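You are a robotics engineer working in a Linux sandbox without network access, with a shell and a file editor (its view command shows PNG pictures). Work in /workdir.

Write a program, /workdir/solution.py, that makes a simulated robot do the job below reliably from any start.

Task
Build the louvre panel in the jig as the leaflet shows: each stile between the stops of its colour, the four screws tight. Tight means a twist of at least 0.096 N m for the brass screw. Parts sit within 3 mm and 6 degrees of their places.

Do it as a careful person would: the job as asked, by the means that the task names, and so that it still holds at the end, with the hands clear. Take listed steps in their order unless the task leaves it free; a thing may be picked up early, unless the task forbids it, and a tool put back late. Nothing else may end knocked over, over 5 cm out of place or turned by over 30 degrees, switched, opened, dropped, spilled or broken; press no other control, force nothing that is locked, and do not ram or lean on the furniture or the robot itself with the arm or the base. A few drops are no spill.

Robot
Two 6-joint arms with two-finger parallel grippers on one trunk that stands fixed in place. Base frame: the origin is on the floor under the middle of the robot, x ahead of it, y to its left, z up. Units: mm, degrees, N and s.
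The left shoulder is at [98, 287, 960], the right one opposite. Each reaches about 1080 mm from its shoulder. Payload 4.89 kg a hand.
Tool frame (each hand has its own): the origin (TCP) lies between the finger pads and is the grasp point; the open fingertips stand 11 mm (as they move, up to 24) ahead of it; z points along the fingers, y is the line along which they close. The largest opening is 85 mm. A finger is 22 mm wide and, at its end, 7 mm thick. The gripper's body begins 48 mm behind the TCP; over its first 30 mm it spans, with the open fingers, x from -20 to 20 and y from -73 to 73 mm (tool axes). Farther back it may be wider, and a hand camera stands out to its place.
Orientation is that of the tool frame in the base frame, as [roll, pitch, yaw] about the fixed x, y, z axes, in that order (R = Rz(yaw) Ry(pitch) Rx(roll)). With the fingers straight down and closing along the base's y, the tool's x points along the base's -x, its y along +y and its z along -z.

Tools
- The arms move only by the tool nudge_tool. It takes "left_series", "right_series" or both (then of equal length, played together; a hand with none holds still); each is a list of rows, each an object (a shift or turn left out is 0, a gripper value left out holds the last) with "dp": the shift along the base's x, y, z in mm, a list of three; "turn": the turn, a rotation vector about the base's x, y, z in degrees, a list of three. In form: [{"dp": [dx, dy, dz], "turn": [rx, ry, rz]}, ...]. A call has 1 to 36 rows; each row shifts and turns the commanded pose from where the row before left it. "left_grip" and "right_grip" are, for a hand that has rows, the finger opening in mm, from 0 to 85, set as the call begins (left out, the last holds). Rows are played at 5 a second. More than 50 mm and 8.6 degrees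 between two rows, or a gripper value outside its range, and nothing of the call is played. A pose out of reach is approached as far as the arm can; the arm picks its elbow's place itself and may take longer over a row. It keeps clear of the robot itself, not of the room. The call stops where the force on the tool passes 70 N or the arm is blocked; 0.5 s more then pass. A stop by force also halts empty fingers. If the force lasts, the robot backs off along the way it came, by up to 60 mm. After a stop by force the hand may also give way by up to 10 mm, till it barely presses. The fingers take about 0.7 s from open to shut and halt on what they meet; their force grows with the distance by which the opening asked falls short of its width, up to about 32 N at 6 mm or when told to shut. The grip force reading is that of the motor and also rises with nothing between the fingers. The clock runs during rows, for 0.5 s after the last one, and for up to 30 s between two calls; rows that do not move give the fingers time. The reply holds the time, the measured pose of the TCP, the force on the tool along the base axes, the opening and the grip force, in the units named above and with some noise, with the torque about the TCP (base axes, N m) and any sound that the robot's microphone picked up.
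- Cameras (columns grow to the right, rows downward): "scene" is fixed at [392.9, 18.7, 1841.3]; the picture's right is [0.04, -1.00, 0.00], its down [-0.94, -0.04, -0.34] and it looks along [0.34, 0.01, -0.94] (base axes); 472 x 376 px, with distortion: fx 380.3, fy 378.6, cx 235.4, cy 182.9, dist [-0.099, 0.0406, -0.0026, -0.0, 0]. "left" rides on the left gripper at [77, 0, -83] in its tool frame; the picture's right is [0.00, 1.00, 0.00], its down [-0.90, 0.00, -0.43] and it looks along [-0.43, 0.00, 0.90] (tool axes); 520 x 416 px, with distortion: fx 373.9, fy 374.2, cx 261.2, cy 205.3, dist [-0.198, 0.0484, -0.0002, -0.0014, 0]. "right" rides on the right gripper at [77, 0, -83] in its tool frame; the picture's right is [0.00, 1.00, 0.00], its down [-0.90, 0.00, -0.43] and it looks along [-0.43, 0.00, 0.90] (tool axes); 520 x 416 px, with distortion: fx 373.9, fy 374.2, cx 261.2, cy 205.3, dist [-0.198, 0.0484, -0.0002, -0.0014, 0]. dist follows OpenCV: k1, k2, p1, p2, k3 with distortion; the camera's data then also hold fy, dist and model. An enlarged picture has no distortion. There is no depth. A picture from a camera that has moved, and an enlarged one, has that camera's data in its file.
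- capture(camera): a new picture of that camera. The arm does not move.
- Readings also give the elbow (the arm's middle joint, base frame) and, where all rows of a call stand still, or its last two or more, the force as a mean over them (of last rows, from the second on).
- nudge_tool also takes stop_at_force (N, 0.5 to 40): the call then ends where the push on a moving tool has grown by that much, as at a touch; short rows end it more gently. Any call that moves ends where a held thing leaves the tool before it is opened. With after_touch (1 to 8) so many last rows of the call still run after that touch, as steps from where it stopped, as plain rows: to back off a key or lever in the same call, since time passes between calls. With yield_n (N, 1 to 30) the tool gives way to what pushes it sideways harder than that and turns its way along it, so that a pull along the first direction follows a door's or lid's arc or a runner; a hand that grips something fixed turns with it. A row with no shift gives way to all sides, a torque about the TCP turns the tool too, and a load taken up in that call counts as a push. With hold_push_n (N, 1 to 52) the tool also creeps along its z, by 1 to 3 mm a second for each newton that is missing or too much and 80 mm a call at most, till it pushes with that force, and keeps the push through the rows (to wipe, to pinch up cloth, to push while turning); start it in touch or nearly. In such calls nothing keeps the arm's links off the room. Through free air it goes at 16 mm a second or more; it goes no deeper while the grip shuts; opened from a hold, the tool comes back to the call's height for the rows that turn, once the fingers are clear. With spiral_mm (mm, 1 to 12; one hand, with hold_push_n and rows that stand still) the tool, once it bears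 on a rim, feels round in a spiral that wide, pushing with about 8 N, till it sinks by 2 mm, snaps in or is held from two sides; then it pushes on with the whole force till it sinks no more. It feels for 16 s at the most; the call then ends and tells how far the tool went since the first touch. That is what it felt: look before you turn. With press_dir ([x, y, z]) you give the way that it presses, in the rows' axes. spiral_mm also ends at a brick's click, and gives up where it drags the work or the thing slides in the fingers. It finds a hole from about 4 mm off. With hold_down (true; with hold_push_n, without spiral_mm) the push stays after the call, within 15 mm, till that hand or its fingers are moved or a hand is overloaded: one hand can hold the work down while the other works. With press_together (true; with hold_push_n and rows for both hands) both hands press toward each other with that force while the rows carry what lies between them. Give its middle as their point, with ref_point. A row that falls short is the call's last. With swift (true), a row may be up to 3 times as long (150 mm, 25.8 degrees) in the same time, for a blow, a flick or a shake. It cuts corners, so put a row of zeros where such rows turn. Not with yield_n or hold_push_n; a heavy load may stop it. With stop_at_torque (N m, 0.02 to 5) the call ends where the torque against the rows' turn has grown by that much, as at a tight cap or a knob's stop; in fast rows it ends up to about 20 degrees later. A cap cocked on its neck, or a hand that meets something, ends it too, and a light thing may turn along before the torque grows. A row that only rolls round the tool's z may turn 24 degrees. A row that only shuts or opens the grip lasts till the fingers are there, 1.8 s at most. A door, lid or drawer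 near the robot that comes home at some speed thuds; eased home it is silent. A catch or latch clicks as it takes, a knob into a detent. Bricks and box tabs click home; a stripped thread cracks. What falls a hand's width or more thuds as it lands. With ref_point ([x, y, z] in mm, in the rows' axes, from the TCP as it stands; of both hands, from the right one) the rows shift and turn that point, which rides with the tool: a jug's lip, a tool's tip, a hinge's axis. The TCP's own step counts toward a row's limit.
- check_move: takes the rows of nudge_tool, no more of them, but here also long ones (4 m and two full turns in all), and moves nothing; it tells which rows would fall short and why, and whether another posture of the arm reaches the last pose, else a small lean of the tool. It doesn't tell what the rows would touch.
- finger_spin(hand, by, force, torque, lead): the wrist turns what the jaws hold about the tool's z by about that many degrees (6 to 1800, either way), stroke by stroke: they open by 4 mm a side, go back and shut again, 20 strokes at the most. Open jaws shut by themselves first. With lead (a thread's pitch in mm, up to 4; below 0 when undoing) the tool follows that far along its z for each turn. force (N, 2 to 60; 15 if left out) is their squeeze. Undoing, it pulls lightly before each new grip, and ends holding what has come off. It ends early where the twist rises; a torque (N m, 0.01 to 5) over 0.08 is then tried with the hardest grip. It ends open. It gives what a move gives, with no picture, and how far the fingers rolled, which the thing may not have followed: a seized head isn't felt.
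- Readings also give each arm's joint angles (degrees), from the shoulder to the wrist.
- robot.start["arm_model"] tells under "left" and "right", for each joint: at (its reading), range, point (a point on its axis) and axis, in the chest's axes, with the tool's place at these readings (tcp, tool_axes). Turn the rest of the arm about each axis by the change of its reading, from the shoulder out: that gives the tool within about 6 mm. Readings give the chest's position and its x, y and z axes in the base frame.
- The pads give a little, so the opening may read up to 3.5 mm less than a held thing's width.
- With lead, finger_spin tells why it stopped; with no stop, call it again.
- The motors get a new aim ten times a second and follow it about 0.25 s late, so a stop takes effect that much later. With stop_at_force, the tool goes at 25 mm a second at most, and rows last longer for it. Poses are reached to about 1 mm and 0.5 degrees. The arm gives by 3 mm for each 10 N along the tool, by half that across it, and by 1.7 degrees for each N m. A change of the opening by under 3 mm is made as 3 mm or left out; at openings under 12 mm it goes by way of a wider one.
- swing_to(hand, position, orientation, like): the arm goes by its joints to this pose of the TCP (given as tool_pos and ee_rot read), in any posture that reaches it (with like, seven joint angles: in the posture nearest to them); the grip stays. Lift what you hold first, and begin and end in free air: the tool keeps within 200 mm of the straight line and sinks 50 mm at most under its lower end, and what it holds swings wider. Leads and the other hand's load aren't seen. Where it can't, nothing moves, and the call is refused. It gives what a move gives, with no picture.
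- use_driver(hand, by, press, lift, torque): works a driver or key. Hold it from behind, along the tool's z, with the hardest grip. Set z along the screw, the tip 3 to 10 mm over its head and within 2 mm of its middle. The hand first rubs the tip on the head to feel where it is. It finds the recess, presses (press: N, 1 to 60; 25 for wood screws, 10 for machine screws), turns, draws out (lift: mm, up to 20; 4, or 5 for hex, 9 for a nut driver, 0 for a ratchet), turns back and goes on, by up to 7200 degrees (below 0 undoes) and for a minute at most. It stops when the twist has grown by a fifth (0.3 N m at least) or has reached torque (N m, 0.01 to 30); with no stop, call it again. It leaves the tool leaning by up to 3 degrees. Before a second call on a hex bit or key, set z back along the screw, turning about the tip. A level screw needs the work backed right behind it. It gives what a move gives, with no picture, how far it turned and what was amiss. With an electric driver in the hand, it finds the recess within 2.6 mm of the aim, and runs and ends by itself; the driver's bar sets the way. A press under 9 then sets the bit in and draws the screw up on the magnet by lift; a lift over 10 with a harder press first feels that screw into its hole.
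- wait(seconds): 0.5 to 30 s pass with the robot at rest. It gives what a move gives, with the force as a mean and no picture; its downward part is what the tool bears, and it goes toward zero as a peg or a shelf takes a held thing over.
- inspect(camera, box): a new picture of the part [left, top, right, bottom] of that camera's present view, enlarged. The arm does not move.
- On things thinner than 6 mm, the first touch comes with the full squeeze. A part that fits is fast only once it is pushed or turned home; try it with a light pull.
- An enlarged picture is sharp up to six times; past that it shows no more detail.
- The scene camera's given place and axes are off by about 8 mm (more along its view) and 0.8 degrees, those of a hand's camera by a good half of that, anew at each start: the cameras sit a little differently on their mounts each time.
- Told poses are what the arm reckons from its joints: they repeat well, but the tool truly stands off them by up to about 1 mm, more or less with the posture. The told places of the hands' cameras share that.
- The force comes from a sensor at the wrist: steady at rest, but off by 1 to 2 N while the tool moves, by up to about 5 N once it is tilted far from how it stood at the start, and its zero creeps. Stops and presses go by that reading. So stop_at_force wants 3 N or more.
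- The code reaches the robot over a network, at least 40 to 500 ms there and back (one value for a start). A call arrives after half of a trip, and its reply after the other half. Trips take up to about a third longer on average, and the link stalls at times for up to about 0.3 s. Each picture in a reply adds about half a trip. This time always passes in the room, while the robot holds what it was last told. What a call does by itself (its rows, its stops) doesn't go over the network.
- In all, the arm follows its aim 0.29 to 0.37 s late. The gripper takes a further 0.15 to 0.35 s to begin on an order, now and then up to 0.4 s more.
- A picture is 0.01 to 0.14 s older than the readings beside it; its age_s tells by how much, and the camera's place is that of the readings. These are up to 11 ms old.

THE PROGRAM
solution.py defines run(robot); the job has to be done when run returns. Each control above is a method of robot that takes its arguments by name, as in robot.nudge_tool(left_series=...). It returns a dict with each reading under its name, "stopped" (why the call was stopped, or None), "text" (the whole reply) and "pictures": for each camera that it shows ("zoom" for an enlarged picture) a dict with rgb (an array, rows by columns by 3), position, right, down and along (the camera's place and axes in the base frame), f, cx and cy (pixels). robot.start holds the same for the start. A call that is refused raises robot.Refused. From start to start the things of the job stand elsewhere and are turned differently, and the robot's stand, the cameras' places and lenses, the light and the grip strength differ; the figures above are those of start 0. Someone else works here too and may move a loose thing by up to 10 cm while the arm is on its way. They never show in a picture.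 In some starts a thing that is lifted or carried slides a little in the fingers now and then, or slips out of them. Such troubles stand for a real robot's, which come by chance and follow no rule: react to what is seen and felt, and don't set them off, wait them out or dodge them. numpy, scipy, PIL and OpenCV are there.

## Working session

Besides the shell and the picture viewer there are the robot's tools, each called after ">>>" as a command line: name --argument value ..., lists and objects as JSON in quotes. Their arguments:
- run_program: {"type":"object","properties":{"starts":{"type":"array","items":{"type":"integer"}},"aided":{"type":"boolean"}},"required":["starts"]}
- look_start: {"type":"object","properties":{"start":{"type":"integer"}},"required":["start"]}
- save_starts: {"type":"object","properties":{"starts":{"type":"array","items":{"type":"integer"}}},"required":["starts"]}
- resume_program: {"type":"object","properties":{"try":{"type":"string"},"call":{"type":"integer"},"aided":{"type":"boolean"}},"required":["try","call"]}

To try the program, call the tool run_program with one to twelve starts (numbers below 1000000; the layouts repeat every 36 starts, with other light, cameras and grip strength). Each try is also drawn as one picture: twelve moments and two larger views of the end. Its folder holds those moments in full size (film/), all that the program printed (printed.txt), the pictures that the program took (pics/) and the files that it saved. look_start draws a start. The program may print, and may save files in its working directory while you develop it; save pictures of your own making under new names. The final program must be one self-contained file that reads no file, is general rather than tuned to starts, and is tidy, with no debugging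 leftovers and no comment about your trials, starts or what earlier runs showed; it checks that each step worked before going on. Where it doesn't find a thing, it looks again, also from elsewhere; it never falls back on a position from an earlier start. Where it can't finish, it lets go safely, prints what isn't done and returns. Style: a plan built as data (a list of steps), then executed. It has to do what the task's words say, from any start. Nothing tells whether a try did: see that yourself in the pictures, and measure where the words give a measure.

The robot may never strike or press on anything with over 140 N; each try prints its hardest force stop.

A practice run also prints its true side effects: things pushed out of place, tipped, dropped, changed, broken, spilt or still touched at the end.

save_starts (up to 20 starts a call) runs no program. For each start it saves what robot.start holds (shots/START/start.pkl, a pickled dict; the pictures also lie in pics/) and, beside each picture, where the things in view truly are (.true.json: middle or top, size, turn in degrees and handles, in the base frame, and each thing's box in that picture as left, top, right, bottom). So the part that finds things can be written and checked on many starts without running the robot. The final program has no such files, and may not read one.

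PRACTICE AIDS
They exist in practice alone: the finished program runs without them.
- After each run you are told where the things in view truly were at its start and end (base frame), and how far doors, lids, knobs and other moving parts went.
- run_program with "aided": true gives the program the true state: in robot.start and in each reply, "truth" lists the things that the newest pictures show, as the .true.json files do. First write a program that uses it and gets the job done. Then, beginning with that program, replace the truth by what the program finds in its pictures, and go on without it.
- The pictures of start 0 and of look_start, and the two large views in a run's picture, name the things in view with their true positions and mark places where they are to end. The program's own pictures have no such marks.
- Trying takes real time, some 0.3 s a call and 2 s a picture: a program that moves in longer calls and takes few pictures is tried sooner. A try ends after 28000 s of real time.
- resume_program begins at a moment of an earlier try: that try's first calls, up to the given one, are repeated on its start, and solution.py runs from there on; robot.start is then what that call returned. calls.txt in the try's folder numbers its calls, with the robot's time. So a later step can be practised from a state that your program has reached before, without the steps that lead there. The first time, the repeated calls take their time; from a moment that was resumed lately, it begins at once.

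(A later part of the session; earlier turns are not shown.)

```bash
cd /workdir && ls && wc -l src/*.py
```

```text
ba.py
base.py
c1.pkl
c1.py
c2.py
c3.py
c4.py
c5.py
cal.pkl
cal1.py
dev.py
devlib.py
f1.py
f2.py
f3.py
f4.py
m0.pkl
m1.py
m2.py
mk.sh
p.sh
pics
q1.py
q2.py
q3.py
q4.py
q5.py
q6.py
q7.py
runs
sheet.py
shots
show.py
solution.py
src
src_old
start0
t1.py
t2.py
t3.py
t4.py
t5.py
t6.py
t7.py
t8.py
t9.py
th0.pkl
v1.py
v2.py
v3.py
   15 src/00_head.py
   79 src/10_geometry.py
  215 src/20_shapes.py
  229 src/30_vision.py
  175 src/35_finding.py
   90 src/40_arms.py
  237 src/45_hand.py
  118 src/50_shop.py
  219 src/55_woodwork.py
  116 src/60_slats.py
 1493 total
```

```bash
cd /workdir && cat src/00_head.py src/10_geometry.py src/20_shapes.py
```

```text
"""Builds the louvre panel in its jig: stiles, rails, slats, cover beads, then the four screws."""
import functools
import itertools

import cv2
import numpy as np
from scipy.ndimage import gaussian_filter1d
from scipy.optimize import least_squares
from scipy.spatial.transform import Rotation

BENCH = 740.0  # height of the bench top
PLATE = BENCH + 12  # height of the jig's plate
BIT = 220.0  # from the electric driver's top to its tip
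HOLDER = 42.0  # from the middle of the tool block to either driver
HOLE_X, HOLE_Y = 70.0, -5.0  # where a stile or a bead has its screw holes


# ---------------------------------------------------------------- geometry
# A pose is a 4 x 4 matrix. Lengths are in mm, angles in degrees.

def shift(x=0.0, y=0.0, z=0.0):
    T = np.eye(4)
    T[:3, 3] = x, y, z
    return T


def turn(x=0.0, y=0.0, z=0.0):
    """The pose that turns by the rotation vector (x, y, z)."""
    T = np.eye(4)
    T[:3, :3] = cv2.Rodrigues(np.radians([x, y, z], dtype=float))[0]
    return T


def nudged(T, d):
    """T, shifted by d[:3] and turned by d[3:] in its own axes."""
    return T @ shift(*d[:3]) @ turn(*d[3:])


def inverse(T):
    out = np.eye(4)
    out[:3, :3] = T[:3, :3].T
    out[:3, 3] = -T[:3, :3].T @ T[:3, 3]
    return out


def apply(T, points):
    return np.asarray(points, float) @ T[:3, :3].T + T[:3, 3]


def difference(A, B):
    """The shift and the turn, both in the base's axes, that take pose A to pose B."""
    return B[:3, 3] - A[:3, 3], Rotation.from_matrix(B[:3, :3] @ A[:3, :3].T).as_rotvec(degrees=True)


def distance(A, B):
    """How far apart two poses are, as (mm, degrees)."""
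    return tuple(np.linalg.norm(part) for part in difference(A, B))


def moved(T, dp=(0, 0, 0), dr=(0, 0, 0)):
    """T, shifted by dp and turned on the spot by dr, in the base's axes."""
    out = turn(*dr) @ T
    out[:3, 3] = T[:3, 3] + dp
    return out


def above(T, height):
    return shift(z=height) @ T


def between(A, B, step, angle):
    """Evenly spaced poses from A (left out) to B."""
    dp, dr = difference(A, B)
    n = int(max(1, np.ceil(np.linalg.norm(dp) / step), np.ceil(np.linalg.norm(dr) / angle)))
    return [moved(A, dp * k / n, dr * k / n) for k in range(1, n + 1)]


def flat(x, y, z, yaw):
    return shift(x, y, z) @ turn(z=yaw)


def yaw_of(T):
    return np.degrees(np.arctan2(T[1, 0], T[0, 0]))


def tilt_of(T):
    return np.degrees(np.arccos(np.clip(T[2, 2], -1, 1)))


def unit(v):
    return np.asarray(v, float) / np.linalg.norm(v)


FINGERS_DOWN = turn(y=180)


# ---------------------------------------------------------------- shapes
# Each long part has its length along its own x, and its middle at its origin.

class Shape:
    """Edges to look for in pictures, and boxes that hide things and that the arms must miss."""

    def __init__(self, edges, boxes, piece=9.0):
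        self.edges = np.array(edges, float).reshape(-1, 2, 3)
        boxes = np.array(boxes, float).reshape(-1, 3, 2)
        self.low, self.high = boxes.min(2), boxes.max(2)
        self.size = self.high.max(0, initial=0) - self.low.min(0, initial=0)
        mids, halves = [], []
        owners = []  # dev
        for a, b in self.edges:
            length = np.linalg.norm(b - a)
            trim = min(1.5, 0.2 * length) / length
            n = max(1, round(length / piece))
            for k in range(n):
                mids.append(a + (b - a) * (trim + (1 - 2 * trim) * (k + 0.5) / n))
                halves.append((b - a) * (1 - 2 * trim) * 0.5 / n)
                owners.append(owners[-1] + (k == 0) if owners else 0)  # dev
        self.mids, self.halves = np.reshape(mids, (-1, 3)), np.reshape(halves, (-1, 3))
        self.owners = np.array(owners, int)  # dev

    def pieces(self, eye):
        """The middles and half lengths of the edge pieces that an eye at this point sees."""
        seen = ~self.blocks(eye, self.mids, -0.15)
        return self.mids[seen], self.halves[seen]

    def blocks(self, eye, points, swell):
        """Which points lie behind the boxes, swollen by so many mm."""
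        way = points - eye
        way = np.where(np.abs(way) < 1e-6, 1e-6, way)[:, None]
        a, b = (self.low - swell - eye) / way, (self.high + swell - eye) / way
        enter, leave = np.minimum(a, b).max(2), np.maximum(a, b).min(2)
        return np.any((enter < leave) & (enter < 1) & (leave > 0), 1)

    def skin(self):
        """Points along the boxes' long edges, to stand for the shape while it is carried."""
        points = []
        for low, high in zip(self.low, self.high):
            counts = np.where(high - low == (high - low).max(), (high - low) // 12 + 2, 2).astype(int)
            points += itertools.product(*map(np.linspace, low, high, counts))
        return np.array(points)


class Turned(Shape):
    """A round thing along z, given by the (radius, z) corners of its profile. Its edges are its outline."""

    def __init__(self, profile, piece):
        self.profile, self.piece = np.array(profile, float), piece
        spans = [(max(a[0], b[0]), a[1], b[1]) for a, b in zip(profile, profile[1:]) if b[1] - a[1] > 0.1]
        super().__init__([], [[(-r, r), (-r, r), (low, high)] for r, low, high in spans])

    def pieces(self, eye):
        edges, (radii, zs) = [], self.profile.T
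        for r, z in self.profile:
            edges += circle(0, 0, z, r, max(12, round(6.3 * r / self.piece)))
        for (r, low), (s, high) in zip(self.profile, self.profile[1:]):
            touch = (r + (s - r) / (high - low) * (eye[2] - low)) / max(np.hypot(*eye[:2]), 1e-6)
            for a in np.arctan2(eye[1], eye[0]) + np.array([-1, 1]) * np.arccos(np.clip(touch, -1, 1)):
                edges += [((r * np.cos(a), r * np.sin(a), low), (s * np.cos(a), s * np.sin(a), high))] * int(abs(touch) < 1)
        cut = Shape(edges, [], self.piece)
        ways = (cut.mids - eye) / np.linalg.norm(cut.mids - eye, axis=1, keepdims=True)
        spots = cut.mids[:, None] + ways[:, None] * np.linspace(-1, 1, 161)[:, None] * np.ptp(zs)
        depth = np.interp(spots[..., 2], zs, radii, 0, 0) - np.hypot(spots[..., 0], spots[..., 1])
        depth = np.minimum(depth, np.minimum(spots[..., 2] - zs[0], zs[-1] - spots[..., 2]))
        outer = depth.max(1) < 0.1
        return cut.mids[outer], cut.halves[outer]


def loop(points):
    return [(points[k - 1], points[k]) for k in range(len(points))]


def rectangle(xs, ys, z):
    return loop([(xs[0], ys[0], z), (xs[1], ys[0], z), (xs[1], ys[1], z), (xs[0], ys[1], z)])


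def circle(x, y, z, radius, sides=8):
    angles = (np.arange(sides) + 0.5) * 2 * np.pi / sides
    r = radius * (1 + 0.5 * (np.pi / sides) ** 2 * 0.85)
    return loop([(x + r * np.cos(a), y + r * np.sin(a), z) for a in angles])


def box_edges(xs, ys, zs):
    uprights = [((x, y, zs[0]), (x, y, zs[1])) for x in xs for y in ys]
    return rectangle(xs, ys, zs[0]) + rectangle(xs, ys, zs[1]) + uprights


def around(*sizes):
    return [(-s / 2, s / 2) for s in sizes]


def stile_shape(side):
    """The teeth face +y. The grooves run down toward -x if side is 1, toward +x if it is -1."""
    edges = rectangle((-135, 135), (-15, 15), -18)
    edges += [((-135, -15, 18), (135, -15, 18))]
    for s in (-1, 1):
        edges += [((135 * s, -15, 18), (135 * s, 15, 18))]
        edges += [((135 * s, y, -18), (135 * s, y, 18)) for y in (-15, 15)]
        edges += rectangle((105 * s, 133 * s), (-14, 3), 18) + circle(HOLE_X * s, HOLE_Y, 18, 2.65)
        edges += [((x * s, 5, 16.7), (x * s, 15, 16.7)) for x in (113.8, 126.2)]
        edges += [((x * s, 15, -14), (x * s, 15, 16.7)) for x in (113.8, 126.2)]
        edges += [((113.8 * s, 5, 18), (126.2 * s, 5, 18))]
    mouths = np.arange(-64, 97, 32.0)
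    for x in mouths:
        edges += [(((x - 6.5) * side, 5, 17), ((x - 6.5) * side, 15, 17)),
                  (((x - 6) * side, 5, 18), ((x + 2) * side, 5, 18)),
                  (((x - 7) * side, 15, 17), ((x - 30) * side, 15, -6))]
    for a, b in zip([-112.5, *(mouths + 6)], [*(mouths - 7.5), 112.5]):
        edges += [((a * side, 15, 18), (b * side, 15, 18))]
    return Shape(edges, [around(270, 30, 36)])


def rail_shape():
    body = around(149, 30, 36)
    edges = [((-74.5, y, z), (74.5, y, z)) for y in (-15, 15) for z in (-18, 18)]
    boxes = [body]
    for s in (-1, 1):
        x, end = 74.5 * s, 84.5 * s
        boxes.append([(x, end), (-5.8, 5.8), (-14, 18)])
        edges += [((end, -5.8, z), (end, 5.8, z)) for z in (-14, 18)]
        for t in (-1, 1):
            edges += [((x, 5.8 * t, 18), (x, 15 * t, 18)), ((x, 5.8 * t, 18), (end, 5.8 * t, 18)),
                      ((x, 15 * t, -18), (x, 15 * t, 18)), ((end, 5.8 * t, -14), (end, 5.8 * t, 18))]
    return Shape(edges, boxes)


def bead_shape():
    body = around(270, 30, 8)
    edges = box_edges(*body)[:8] + circle(-HOLE_X, HOLE_Y, 4, 3) + circle(HOLE_X, HOLE_Y, 4, 3)
    return Shape(edges, [body])


def slat_shape():
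    """Standing on edge, with its thickness along y."""
    body = around(169, 7, 38)
    return Shape(box_edges(*body), [body], piece=7.0)


def jig_shape():
    """The origin is the middle of the plate's top; the red stops are on the -x side."""
    plate = [(-124.7, 124.7), (-164.7, 164.7), (-12, 0)]
    edges, boxes = rectangle(plate[0], plate[1], 0), [plate]
    for s, t in itertools.product((-1, 1), repeat=2):
        xs, (inner, bevel, outer) = (78.2 * s, 119 * s), (137 * t, 141 * t, 153 * t)
        edges += [((xs[0], y, z), (xs[1], y, z))
                  for y, z in ((outer, 42), (bevel, 42), (inner, 40.5), (inner, 0), (outer, 0))]
        for x in xs:
            edges += [((x, bevel, 42), (x, outer, 42)), ((x, inner, 0), (x, outer, 0)),
                      ((x, inner, 0), (x, inner, 40.5)), ((x, outer, 0), (x, outer, 42))]
        block = [(105.8 * s, 118.8 * s), (100.5 * t, 129.6 * t), (0, 41)]
        edges += rectangle(block[0], block[1], 41)
        boxes += [[xs, (inner, outer), (0, 42)], block]
    return Shape(edges, boxes)


def comb_shape():
    """The origin is on the bench; the slats stand across it, 32 mm apart."""
    racks = [[(-100, 100), (47.4 * s, 62.6 * s), (0, 22)] for s in (-1, 1)]
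    return Shape([edge for rack in racks for edge in rectangle(*rack[:2], 22)], [[(-92, 92), (-50, 50), (0, 4)], *racks])


def block(xs, ys, zs):
    return Shape([], [[xs, ys, zs]])


def plain_block(length, width, height):
    body = [*around(length, width), (0, height)]
    return Shape(box_edges(*body), [body])


def driver_shape():
    """The electric driver, upright, with the middle of the cross on its top at the origin."""
    edges = []
    for s in (-1, 1):
        edges += loop([(21 * s, -13, -94), (21 * s, 13, -94), (21 * s, 13, -30), (21 * s, -13, -30)])
        for swap in (slice(None), slice(None, None, -1)):
            strokes = [((1.1 * s, t * 1.1), (1.1 * s, t * 5)) for t in (-1, 1)] + [((5 * s, -1.1), (5 * s, 1.1))]
            edges += [((*a[swap], 0), (*b[swap], 0)) for a, b in strokes]
    boxes = [[(-21, 21), (-21, 21), (-118, 0)], [(-13, 13), (-34, 34), (-146, -118)], [(-3, 3), (-3, 3), (-BIT, -146)]]
    return Shape(edges, boxes, piece=6.0)


def fingertip(gap):
    """How far the fingertips stand ahead of the TCP at this opening."""
    return np.sqrt(57.15 ** 2 - (gap / 2 - 6.1) ** 2) - 32.75


def gripper_shape(gap):
    """The pads' outline and the boxes of fingers and links, in the tool frame."""
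    tip, half = fingertip(gap), gap / 2
    edges, boxes = [], []
    for s in (-1, 1):
        inner, outer = (half + 0.15) * s, (half + 6.7) * s
        edges += [((-11, inner, tip - 34), (-11, inner, tip - 5)), ((11, outer, tip - 12), (11, outer, tip - 4)),
                  ((10, inner, tip - 3.3), (10, outer, tip - 3.3))]
        boxes += [[(-10.9, 10.9), (inner, outer), (tip - 38, tip - 4.5)],
                  [(-7, 7), (inner, outer), (tip - 38, tip)],
                  [(-7, 7), (inner, (half + 14) * s), (tip - 45, tip - 9)],
                  [(-20, 20), ((half + 1) * s, (half + 17) * s), (tip - 70, tip - 36)],
                  [(-15, 15), (inner, (half + 38) * s), (tip - 70, tip - 38)]]
    return Shape(edges, boxes, piece=4.0)


STILE = {"red": stile_shape(1), "blue": stile_shape(-1)}
RAIL, BEAD, SLAT, JIG = rail_shape(), bead_shape(), slat_shape(), jig_shape()
COMB, DRIVER, SCREW_BLOCK, TOOL_BLOCK = comb_shape(), driver_shape(), plain_block(190, 32, 15), plain_block(190, 70, 70)
SCREW = Turned([(1.8, -12), (2.4, -11), (2.4, 8.1), (4.65, 8.15), (4.65, 10.7), (3.7, 12)], 2.5)
TIP = Turned([(0.7, 0), (2.9, 6), (3, 60)], 4.0)  # the driver's bit
HOLE = Shape(circle(0, 0, 0, 3, 12), [[(-3, 3), (-3, 3), (-1, -0.5)]])
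```

```bash
cd /workdir && cat src/30_vision.py src/35_finding.py
```

```text
# ---------------------------------------------------------------- fitting shapes to pictures

def told_pose(picture):
    """The camera's pose as the robot reckons it: x right, y down, z along the view."""
    u, _, v = np.linalg.svd(np.array([picture["right"], picture["down"], picture["along"]], float).T)
    T = shift(*picture["position"])
    T[:3, :3] = u @ v
    return T


LENS = shift(76.9, 0, -82.1) @ turn(y=-25.48) @ turn(z=90)  # a hand's camera in the tool frame, as built


class View:
    """A picture from a hand's camera, which sits off its told place by mount. The fingers are blinds in it."""

    def __init__(self, picture, gap, mount, tint):
        self.rgb = np.asarray(picture["rgb"], np.float32) * np.float32(tint)
        self.told = told_pose(picture)
        self.pose, self.tool = self.told @ mount, self.told @ inverse(LENS)
        self.blinds = [(gripper_shape(gap), self.tool)]
        self.focal = np.array([picture["f"], picture.get("fy", picture["f"])], float)
        self.centre = np.array([picture["cx"], picture["cy"]], float)
        self.dist = np.array(picture.get("dist", np.zeros(5)), float)
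        self.size = np.array(self.rgb.shape[1::-1])
        self.smooth = cv2.GaussianBlur(self.rgb, (0, 0), 0.7)

    def pixels(self, local):
        """Where points in the camera's frame fall in the picture."""
        depth = np.maximum(local[..., 2], 1.0)
        x, y = local[..., 0] / depth, local[..., 1] / depth
        k1, k2, p1, p2, k3 = self.dist
        r = np.minimum(x * x + y * y, 4.0)
        bent = [x * k + 2 * p1 * x * y + p2 * (r + 2 * x * x), y * k + p1 * (r + 2 * y * y) + 2 * p2 * x * y]
        return np.stack(bent, -1) * self.focal + self.centre

    def project(self, points):
        return self.pixels(apply(inverse(self.pose), points))

    def ray(self, pixel):
        """The direction, in the base frame, in which this pixel looks."""
        guess = (np.asarray(pixel, float) - self.centre) / self.focal
        for _ in range(20):
            guess = guess + (pixel - self.pixels(np.append(guess, 1.0))) / self.focal
        return unit(self.pose[:3, :3] @ np.append(guess, 1.0))

    def inside(self, pixels, margin=2):
        return np.all((pixels >= margin) & (pixels <= self.size - 1 - margin), -1)

    def sample(self, pixels, image=None):
        pixels = np.asarray(pixels, np.float32)
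        image = self.smooth if image is None else image
        return cv2.remap(image, pixels[..., 0], pixels[..., 1], cv2.INTER_LINEAR, borderMode=cv2.BORDER_REPLICATE)

    def hidden(self, points, things, swell):
        """Which points lie behind the boxes of these (shape, pose) pairs, swollen by so many mm."""
        out = np.zeros(len(points), bool)
        for shape, T in things:
            back = inverse(T)
            out |= shape.blocks(apply(back, self.pose[:3, 3]), apply(back, points), swell)
        return out

    def free(self, others=()):
        """An image that is 0 where the fingers or these other things cover the picture, else 1."""
        mask = np.ones(self.rgb.shape[:2], np.float32)
        for shape, T in [*self.blinds, *others]:
            for low, high in zip(shape.low - 2, shape.high + 2):
                steps = [np.linspace(a, b, 7) for a, b in zip(low, high)]
                local = apply(inverse(self.pose) @ T, list(itertools.product(*steps)))
                local = local[local[:, 2] > 0.3 * np.hypot(local[:, 0], local[:, 1])]
                if len(local):
                    cv2.fillConvexPoly(mask, cv2.convexHull(self.pixels(local).astype(np.int32)), 0.0)
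        return mask

    def sees(self, points, others=(), own=None):
        points = np.atleast_2d(points)
        blinds = [blind for blind in self.blinds if blind[0] is not own]
        return (self.inside(self.project(points)) & ~self.hidden(points, blinds, 1.5)
                & ~self.hidden(points, others, 0.3))


class Trace:
    """The visible edge pieces of a shape in a view, and how the picture changes across each."""
    STEP = 0.5

    def __init__(self, view, shape, T, others, reach):
        self.view = view
        points, halves = shape.pieces(apply(inverse(T), view.pose[:3, 3]))
        mids, halves = apply(T, points), halves @ T[:3, :3].T
        keep = view.sees(mids - halves, others, shape) & view.sees(mids + halves, others, shape)
        along = view.project(mids + halves) - view.project(mids - halves)
        length = np.linalg.norm(along, axis=1)
        keep &= length > 1.0
        self.points = points[keep]
        self.owners = shape.owners[~shape.blocks(apply(inverse(T), view.pose[:3, 3]), shape.mids, -0.15)][keep] if type(shape) is Shape else None  # dev
        self.pixels, along = view.project(mids[keep]), along[keep]
        self.normals = along[:, ::-1] * [-1, 1] / length[keep, None]
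        self.worth = np.sqrt(np.minimum(length[keep] / 10, 1.0))
        self.offsets = np.arange(-reach - 3, reach + 3.1, self.STEP)
        self.change = self.score = np.zeros((0, len(self.offsets)))
        if keep.any():
            self.read_profiles(along)

    def read_profiles(self, along):
        spots = (self.pixels[:, None, None] + along[:, None, None] * np.linspace(-0.45, 0.45, 7)[:, None, None]
                 + self.normals[:, None, None] * self.offsets[:, None])
        colours = self.view.sample(spots.reshape(-1, len(self.offsets), 2))
        colours = colours.reshape(len(self.pixels), 7, -1, 3).mean(1)
        self.change = np.linalg.norm(gaussian_filter1d(colours, 1.0, axis=1, order=1), axis=2) / self.STEP
        floor = 2.0 + 0.02 * colours.mean(2)
        ridge = self.change - gaussian_filter1d(self.change, 5.0, axis=1)
        self.score = np.clip(2.2 * ridge / (self.change + floor), 0, 1)

    def predict(self, T, camera=None):
        """How far, across its edge and in pixels, each piece would lie from where it was traced."""
        local = apply(inverse(self.view.pose if camera is None else camera) @ T, self.points)
        return np.sum((self.view.pixels(local) - self.pixels) * self.normals, 1)

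    def match(self, expected, width):
        """The edge nearest to each expected offset: its offset, and how much it counts."""
        c = self.change
        peaks = np.zeros_like(c)
        peaks[:, 1:-1] = (c[:, 1:-1] >= c[:, :-2]) & (c[:, 1:-1] > c[:, 2:])
        merit = peaks * self.score * np.exp(-0.5 * ((self.offsets - expected[:, None]) / width) ** 2)
        rows, k = np.arange(len(c)), np.clip(merit.argmax(1), 1, c.shape[1] - 2)
        a, b, d = c[rows, k - 1], c[rows, k], c[rows, k + 1]
        fraction = np.clip(0.5 * (a - d) / np.minimum(a - 2 * b + d, -1e-6), -0.5, 0.5)
        strength = np.where(merit[rows, k] > 0.02, np.minimum(self.score[rows, k] / 0.5, 1.0), 0.0)
        return self.offsets[k] + fraction * self.STEP, strength * self.worth


def slopes(predict, size):
    """The Jacobian of predict at zero."""
    base = predict(np.zeros(size))
    return np.stack([(predict(d) - base) / 0.05 for d in np.eye(size) * 0.05], 1)


def best_on_grid(traces, jacobians, slack):
    """The change within the slack that lays most edge pieces on edges. Tries the three loosest ways."""
    spread = np.array([np.percentile(np.abs(column), 90) for column in np.vstack(jacobians).T]) * slack
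    ways = np.argsort(-spread)[:3]
    counts = np.clip(np.ceil(spread[ways] / 1.5), 1, 14).astype(int)
    blur = max(0.8, 0.55 * (spread[ways] / counts).max())
    grid = np.zeros((np.prod(2 * counts + 1), 6), np.float32)
    grid[:, ways] = list(itertools.product(*[np.linspace(-1, 1, 2 * n + 1) for n in counts]))
    total = -0.002 * sum(len(t.points) for t in traces) * np.sum(grid ** 2, 1)
    grid *= slack
    for trace, J in zip(traces, jacobians):
        table = gaussian_filter1d(trace.score, blur / trace.STEP, axis=1) * trace.worth[:, None]
        index = (grid @ J.T.astype(np.float32) - trace.offsets[0]) / trace.STEP + 0.5
        index = np.clip(index, 0, table.shape[1] - 1).astype(np.int32)
        total += table[np.arange(len(table)), index].sum(1)
    return grid[total.argmax()].astype(float)


class Fit:
    """A shape's pose as fitted to views, starting from a guess.

    slack says how far off the guess may be along and about the shape's own axes. support is the share
    of its edges that were found, for the loose direction that has least; spread is the remaining doubt."""

    def __init__(self, shape, guess, views, slack, others=()):
        self.pose, self.share, self.support = guess, 0.0, 0.0
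        slack = np.maximum(np.asarray(slack, float), 1e-3)
        self.spread = slack
        lever = np.abs([shape.low, shape.high]).max()
        play = np.linalg.norm(slack[:3]) + np.radians(slack[3:].max()) * lever
        taken = np.zeros(6)
        for stage, widths in enumerate([(2.5, 2.0, 1.5), (1.5, 1.2, 1.0), (1.0, 1.0)]):
            traces = []
            for view in views:
                scale = view.focal[0] / np.linalg.norm(self.pose[:3, 3] - view.pose[:3, 3])
                reach = np.ceil(np.clip(play * scale, 4, 60)) if stage == 0 else 4
                traces.append(Trace(view, shape, self.pose, others, reach))
            traces = [t for t in traces if len(t.points)]
            if sum(len(t.points) for t in traces) < 6:
                return
            jacobians = [slopes(lambda d, t=t: t.predict(nudged(self.pose, d)), 6) for t in traces]
            J = np.vstack(jacobians)
            d = best_on_grid(traces, jacobians, slack) if stage == 0 else np.zeros(6)
            for width in widths:
                matches = [t.match(j @ d, width) for t, j in zip(traces, jacobians)]
                found, strength = (np.concatenate(part) for part in zip(*matches))
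                for _ in range(3):
                    weights = strength / (1 + ((found - J @ d) / (0.6 * width)) ** 2) ** 2
                    normal = J.T @ (J * weights[:, None]) + np.diag(slack ** -2)
                    d = np.linalg.solve(normal, J.T @ (weights * found) - taken / slack ** 2)
            self.pose, taken = nudged(self.pose, d), taken + d
        worth = np.concatenate([t.worth for t in traces])
        hits = strength * (np.abs(found - J @ d) < 1.2)
        telling = J ** 2 * slack ** 2
        loose = worth @ telling > 4.0
        self.share = hits.sum() / worth.sum()
        self.support = min([self.share, *((hits @ telling)[loose] / (worth @ telling)[loose])])
        self.spread = np.sqrt(np.diag(np.linalg.inv(normal)))


def calibrate(views, jig):
    """A camera's mount and the jig's pose, from views of the jig and of the fingers in front of it."""
    slack = np.array([6, 6, 12, 0.8, 0.8, 0.8, 20, 20, 0.1, 0.03, 0.03, 3])
    corners = list(itertools.product((-100, 100), (-140, 140), (20,)))
    seen = [inverse(v.pose) @ Fit(JIG, jig, [v], (14, 14, 4, 0.7, 0.7, 1.0)).pose for v in views]

    def misfit(x):
        gaps = [apply(nudged(v.told, x[:6]) @ T, corners) - apply(nudged(jig, x[6:]), corners)
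                for v, T in zip(views, seen)]
        return np.r_[np.ravel(gaps), x / slack]

    x = least_squares(misfit, np.zeros(12), loss="soft_l1").x
    for width in (3.0, 2.0, 1.2, 1.2):
        rows = []
        for view in views:
            view.pose, T = nudged(view.told, x[:6]), nudged(jig, x[6:])
            for shape, pose, share in ((JIG, T, 1.0), (*view.blinds[0], 0.0)):
                trace = Trace(view, shape, pose, (), 7)
                J = slopes(lambda d: trace.predict(nudged(pose, d[6:] * share), nudged(view.pose, d[:6])), 12)
                rows.append((J, *trace.match(np.zeros(len(J)), width)))
        J, found, strength = (np.concatenate(part) for part in zip(*rows))
        d = np.zeros(12)
        for _ in range(4):
            weights = 4 * strength / (1 + ((found - J @ d) / (0.6 * width)) ** 2) ** 2
            d = np.linalg.solve(J.T @ (J * weights[:, None]) + np.diag(slack ** -2), J.T @ (weights * found) - x / slack ** 2)
        x = x + d
    T = nudged(jig, x[6:])
    quality = np.mean((np.abs(found - J @ d) < 1) & (strength > 0))
    return nudged(np.eye(4), x[:6]), flat(*T[:2, 3], PLATE, yaw_of(T)), quality


# ---------------------------------------------------------------- finding things by colour

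def ramp(value, low, high):
    return np.clip((value - low) / (high - low), 0, 1)


def tint_from(view, jig):
    """The gains that give the jig's plate its usual colour."""
    spots = apply(jig, list(itertools.product(range(-60, 61, 10), range(-120, 121, 10), (0,))))
    r, g, b = np.median(view.sample(view.project(spots[view.sees(spots)])[None])[0], 0)
    return np.array([1.23 * g / r, 1.0, 0.655 * g / b])


def hues(rgb):
    """How much each pixel looks like each of the colours that matter here, from 0 to 1."""
    r, g, b = (rgb[..., k] + 8.0 for k in range(3))
    warm, cool = np.log(r / g), np.log(b / g)
    lit = ramp(np.maximum(np.maximum(r, g), b), 45, 75)
    speck = cv2.morphologyEx(np.log(g), cv2.MORPH_BLACKHAT, np.ones((11, 11), np.uint8))
    red = ramp(warm + cool, 0.15, 0.4) * ramp(warm, 0.2, 0.35) * lit
    return {"red": red,
            "blue": ramp(cool, 0.15, 0.35) * ramp(warm, 0.1, 0.0) * lit,
            "brown": ramp(warm, 0.25, 0.32) * (1 - red),
            "yellow": ramp(cool, -0.9, -1.2) * ramp(warm, 0.55, 0.4) * lit,
            "green": ramp(warm, -0.03, -0.12) * ramp(cool, 0.12, 0.05),
            "wood": ramp(warm, 0.03, 0.1) * ramp(cool, -0.17, -0.27),
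            "brass": ramp(speck, 0.08, 0.45) * ramp(warm - cv2.blur(warm, (21, 21)), -0.02, 0.08),
            "white": ramp(np.abs(warm - 0.03), 0.13, 0.07) * ramp(cool, -0.24, -0.17) * ramp(cool, 0.15, 0.08) * lit}


class Plan:
    """Views redrawn from straight above, true to scale for whatever lies at height z."""

    def __init__(self, views, z, centre, half, cell=2.0, others=()):
        self.z, self.cell, self.centre = z, cell, np.array(centre[:2], float)
        xs, ys = (c + np.arange(-(h // cell), h // cell + 1) * cell for c, h in zip(centre, half))
        self.points = np.stack(np.broadcast_arrays(xs[None, :], ys[:, None], z), -1)
        self.layers = []
        for view in views:
            pixels = view.project(self.points)
            seen = view.inside(pixels) & (view.sample(pixels, view.free(others)) > 0.9)
            self.layers.append((view.sample(pixels), seen))
        self.seen = sum(seen.astype(np.float32) for _, seen in self.layers)
        maps = [(hues(rgb), seen) for rgb, seen in self.layers]
        self.hue = {name: np.float32(sum(m[name] * seen for m, seen in maps) / np.maximum(self.seen, 1)) ** 2
                    for name in maps[0][0]}

    def scan(self, pattern, yaws, count, apart=20.0):
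        """The best poses for a pattern of (hue, weight, [(xs, ys), ...]) patches, as (score, pose) pairs."""
        rows, cols = self.seen.shape
        size = int(np.hypot(rows, cols)) | 1
        pad = int(max(np.abs(patches).max() for _, _, patches in pattern) / self.cell) + 2
        size += 2 * pad
        total = sum(max(weight, 0) for _, weight, _ in pattern)
        peaks = []
        for yaw in yaws:
            R = turn(z=yaw)[:2, :2]
            warp = np.c_[R, (np.array([cols, rows]) - 1) / 2 - R @ np.full(2, (size - 1) / 2)]
            sums = {name: cv2.integral(cv2.warpAffine(self.hue[name], warp, (size, size), flags=cv2.WARP_INVERSE_MAP + 1),
                                       sdepth=cv2.CV_32F) for name in {name for name, _, _ in pattern}}
            score = np.zeros((size - 2 * pad,) * 2, np.float32)
            for name, weight, patches in pattern:
                bounds = np.floor(np.sort(patches) / self.cell + 0.999).astype(int) + pad
                area = np.prod(bounds[..., 1] - bounds[..., 0], 1).sum()
                for xs, ys in bounds:
                    for (x, y), sign in zip(itertools.product(xs, ys), (1, -1, -1, 1)):
                        score += sums[name][y:y + len(score), x:x + len(score)] * (sign * weight / area / total)
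            for _ in range(count):
                _, best, _, spot = cv2.minMaxLoc(score)
                xy = self.centre + R @ (np.array(spot) + pad - (size - 1) / 2) * self.cell
                peaks.append((best, xy, yaw))
                cv2.circle(score, spot, int(apart / self.cell), -1.0, -1)
        found = []
        for best, xy, yaw in sorted(peaks, key=lambda peak: -peak[0]):
            if len(found) < count and all(np.linalg.norm(xy - T[:2, 3]) > apart for _, T in found):
                found.append((best, flat(*xy, self.z, yaw)))
        return found


def both_ends(xs, ys):
    return [(xs, ys), ((-xs[0], -xs[1]), ys)]


def both_sides(xs, ys):
    return [(xs, ys), (xs, (-ys[0], -ys[1]))]


JIG_PATTERN = [("red", 1, both_sides((-119, -79), (137, 153))), ("blue", 1, both_sides((79, 119), (137, 153))),
               ("red", -0.4, both_sides((-75, -60), (137, 153))), ("blue", -0.4, both_sides((123, 138), (137, 153)))]
LEAFLET_FOOT = [("white", 1, [((3, 14), (-190, 190))]), ("white", -1, [((-14, -3), (-190, 190))])]


def fit_jig(view, guess):
    """For a camera that is not calibrated: the share of edges found, the jig's pose, and the camera's offset along its view."""
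    fits = []
    for along in (-12, -4, 4, 12):
        view.pose = view.told @ shift(z=along)
        fit = Fit(JIG, guess, [view], (12, 12, 3, 0.6, 0.6, 3))
        fits.append((fit.share, flat(*fit.pose[:2, 3], PLATE, yaw_of(fit.pose)), along + fit.pose[2, 3] - PLATE))
    return max(fits, key=lambda fit: fit[0])


def find_jig(view, centre):
    peaks = Plan([view], PLATE + 42, centre, (330, 400)).scan(JIG_PATTERN, range(0, 360, 4), 3)
    return max((fit_jig(view, T @ shift(z=-42)) for _, T in peaks), key=lambda fit: fit[0])


def outline(hue, length, width, rim=8):
    """The pattern of a bar in one colour, with a rim in others."""
    x, y = length / 2, width / 2
    return [(hue, 1, [((-x, x), (-y, y))]), (hue, -0.3, both_ends((x + 3, x + 3 + rim), (-y, y))),
            (hue, -0.5, both_sides((-x, x), (y + 3, y + 3 + rim)))]


def stile_pattern(colour):
    return [(colour, 1, both_ends((105, 133), (-14, 3))), ("brown", 0.3, [((-100, 100), (-14, 14))]),
            ("brown", 0.2, both_ends((105, 135), (6, 14)))]


class Kind:
    """A sort of thing: its shape, how it rests on the bench, and its pattern from above at height top."""

    def __init__(self, shape, rest, pattern, top, slack, period=180, flips=(0,), cell=2.0):
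        self.shape, self.rest, self.pattern, self.top = shape, rest, pattern, top
        self.slack, self.period, self.flips, self.cell = slack, period, flips, cell

    def fit(self, guess, views, others):
        """The best fit near a guess, of those for each way round."""
        fits = [Fit(self.shape, moved(guess, dr=(0, 0, flip)), views, self.slack, others) for flip in self.flips]
        return max(fits, key=lambda fit: fit.share)

    def guesses(self, views, centre, half, count, others=()):
        plan = Plan(views, BENCH + self.top, centre, half, self.cell, others)
        peaks = plan.scan(self.pattern, range(0, self.period, 3 if self.cell > 1 else 15), count, 16.0)
        return [(score, T @ shift(z=-self.top) @ self.rest) for score, T in peaks]

    def search(self, views, centre, half, others, count):
        """Up to so many things of this sort in an area, the surest first, clear of the other things."""
        fits = [self.fit(T, views, others) for score, T in self.guesses(views, centre, half, 2 * count + 3) if score > 0.25]
        middle = (self.shape.low[0] + self.shape.high[0]) / 2
        spine = middle + np.outer(np.linspace(-0.4, 0.4, 9), [self.shape.size[0], 0, 0])
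        found = []
        for fit in sorted(fits, key=lambda fit: -fit.share - fit.support):
            clear = gaps_to(apply(fit.pose, spine)[None], np.zeros(9), [*others, *((self.shape, T) for T in found)])[0] > 1.5
            if clear and fit.share > 0.6 and fit.support > 0.45 and len(found) < count:
                found.append(fit.pose)
        return found


CROSS = [("yellow", 1, [((-17, 17), (-17, 17))]), ("yellow", -0.6, [((-5, 5), (-1, 1)), ((-1, 1), (-5, 5))])]
KINDS = {
    "red stile": Kind(STILE["red"], shift(z=18), stile_pattern("red"), 36, (6, 6, 2, 0.3, 0.3, 3), 360),
    "blue stile": Kind(STILE["blue"], shift(z=18), stile_pattern("blue"), 36, (6, 6, 2, 0.3, 0.3, 3), 360),
    "rail": Kind(RAIL, shift(z=18), outline("brown", 165, 30), 36, (10, 12, 2, 0.3, 0.3, 5)),
    "bead": Kind(BEAD, shift(z=14), outline("brown", 270, 30), 18, (10, 6, 5, 0.5, 2, 3)),
    "slat": Kind(SLAT, shift(z=27), outline("white", 169, 7), 46, (8, 6, 1, 2, 0.3, 3)),
    "comb": Kind(COMB, shift(), outline("wood", 196, 126), 22, (10, 8, 0, 0, 0, 4)),
    "screw block": Kind(SCREW_BLOCK, shift(), outline("wood", 190, 32), 15, (8, 8, 0, 0, 0, 4)),
    "driver": Kind(DRIVER, shift(z=226.5), CROSS, 226.5, (4, 4, 1, 0.5, 0.5, 10), 90, (0, 90), 1.0),
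    "screw": Kind(SCREW, shift(z=3.4) @ turn(y=83), outline("brass", 22, 5, 3), 3, (0, 3, 4, 14, 0, 0), 180, (0, 180), 1.0),
}


def kind_of(name):
    return KINDS[name.rstrip(" 0123456789")]


def bead_way_round(T, view):
    """A bead's pose, turned end for end if its holes show on the other side."""
    def brightness(y):
        points = apply(T, [(-HOLE_X, y, 4), (HOLE_X, y, 4)])
        return view.sample(view.project(points)[None])[0].sum(1)[view.sees(points)].sum()
    return T if brightness(HOLE_Y) <= brightness(-HOLE_Y) else T @ turn(z=180)
```

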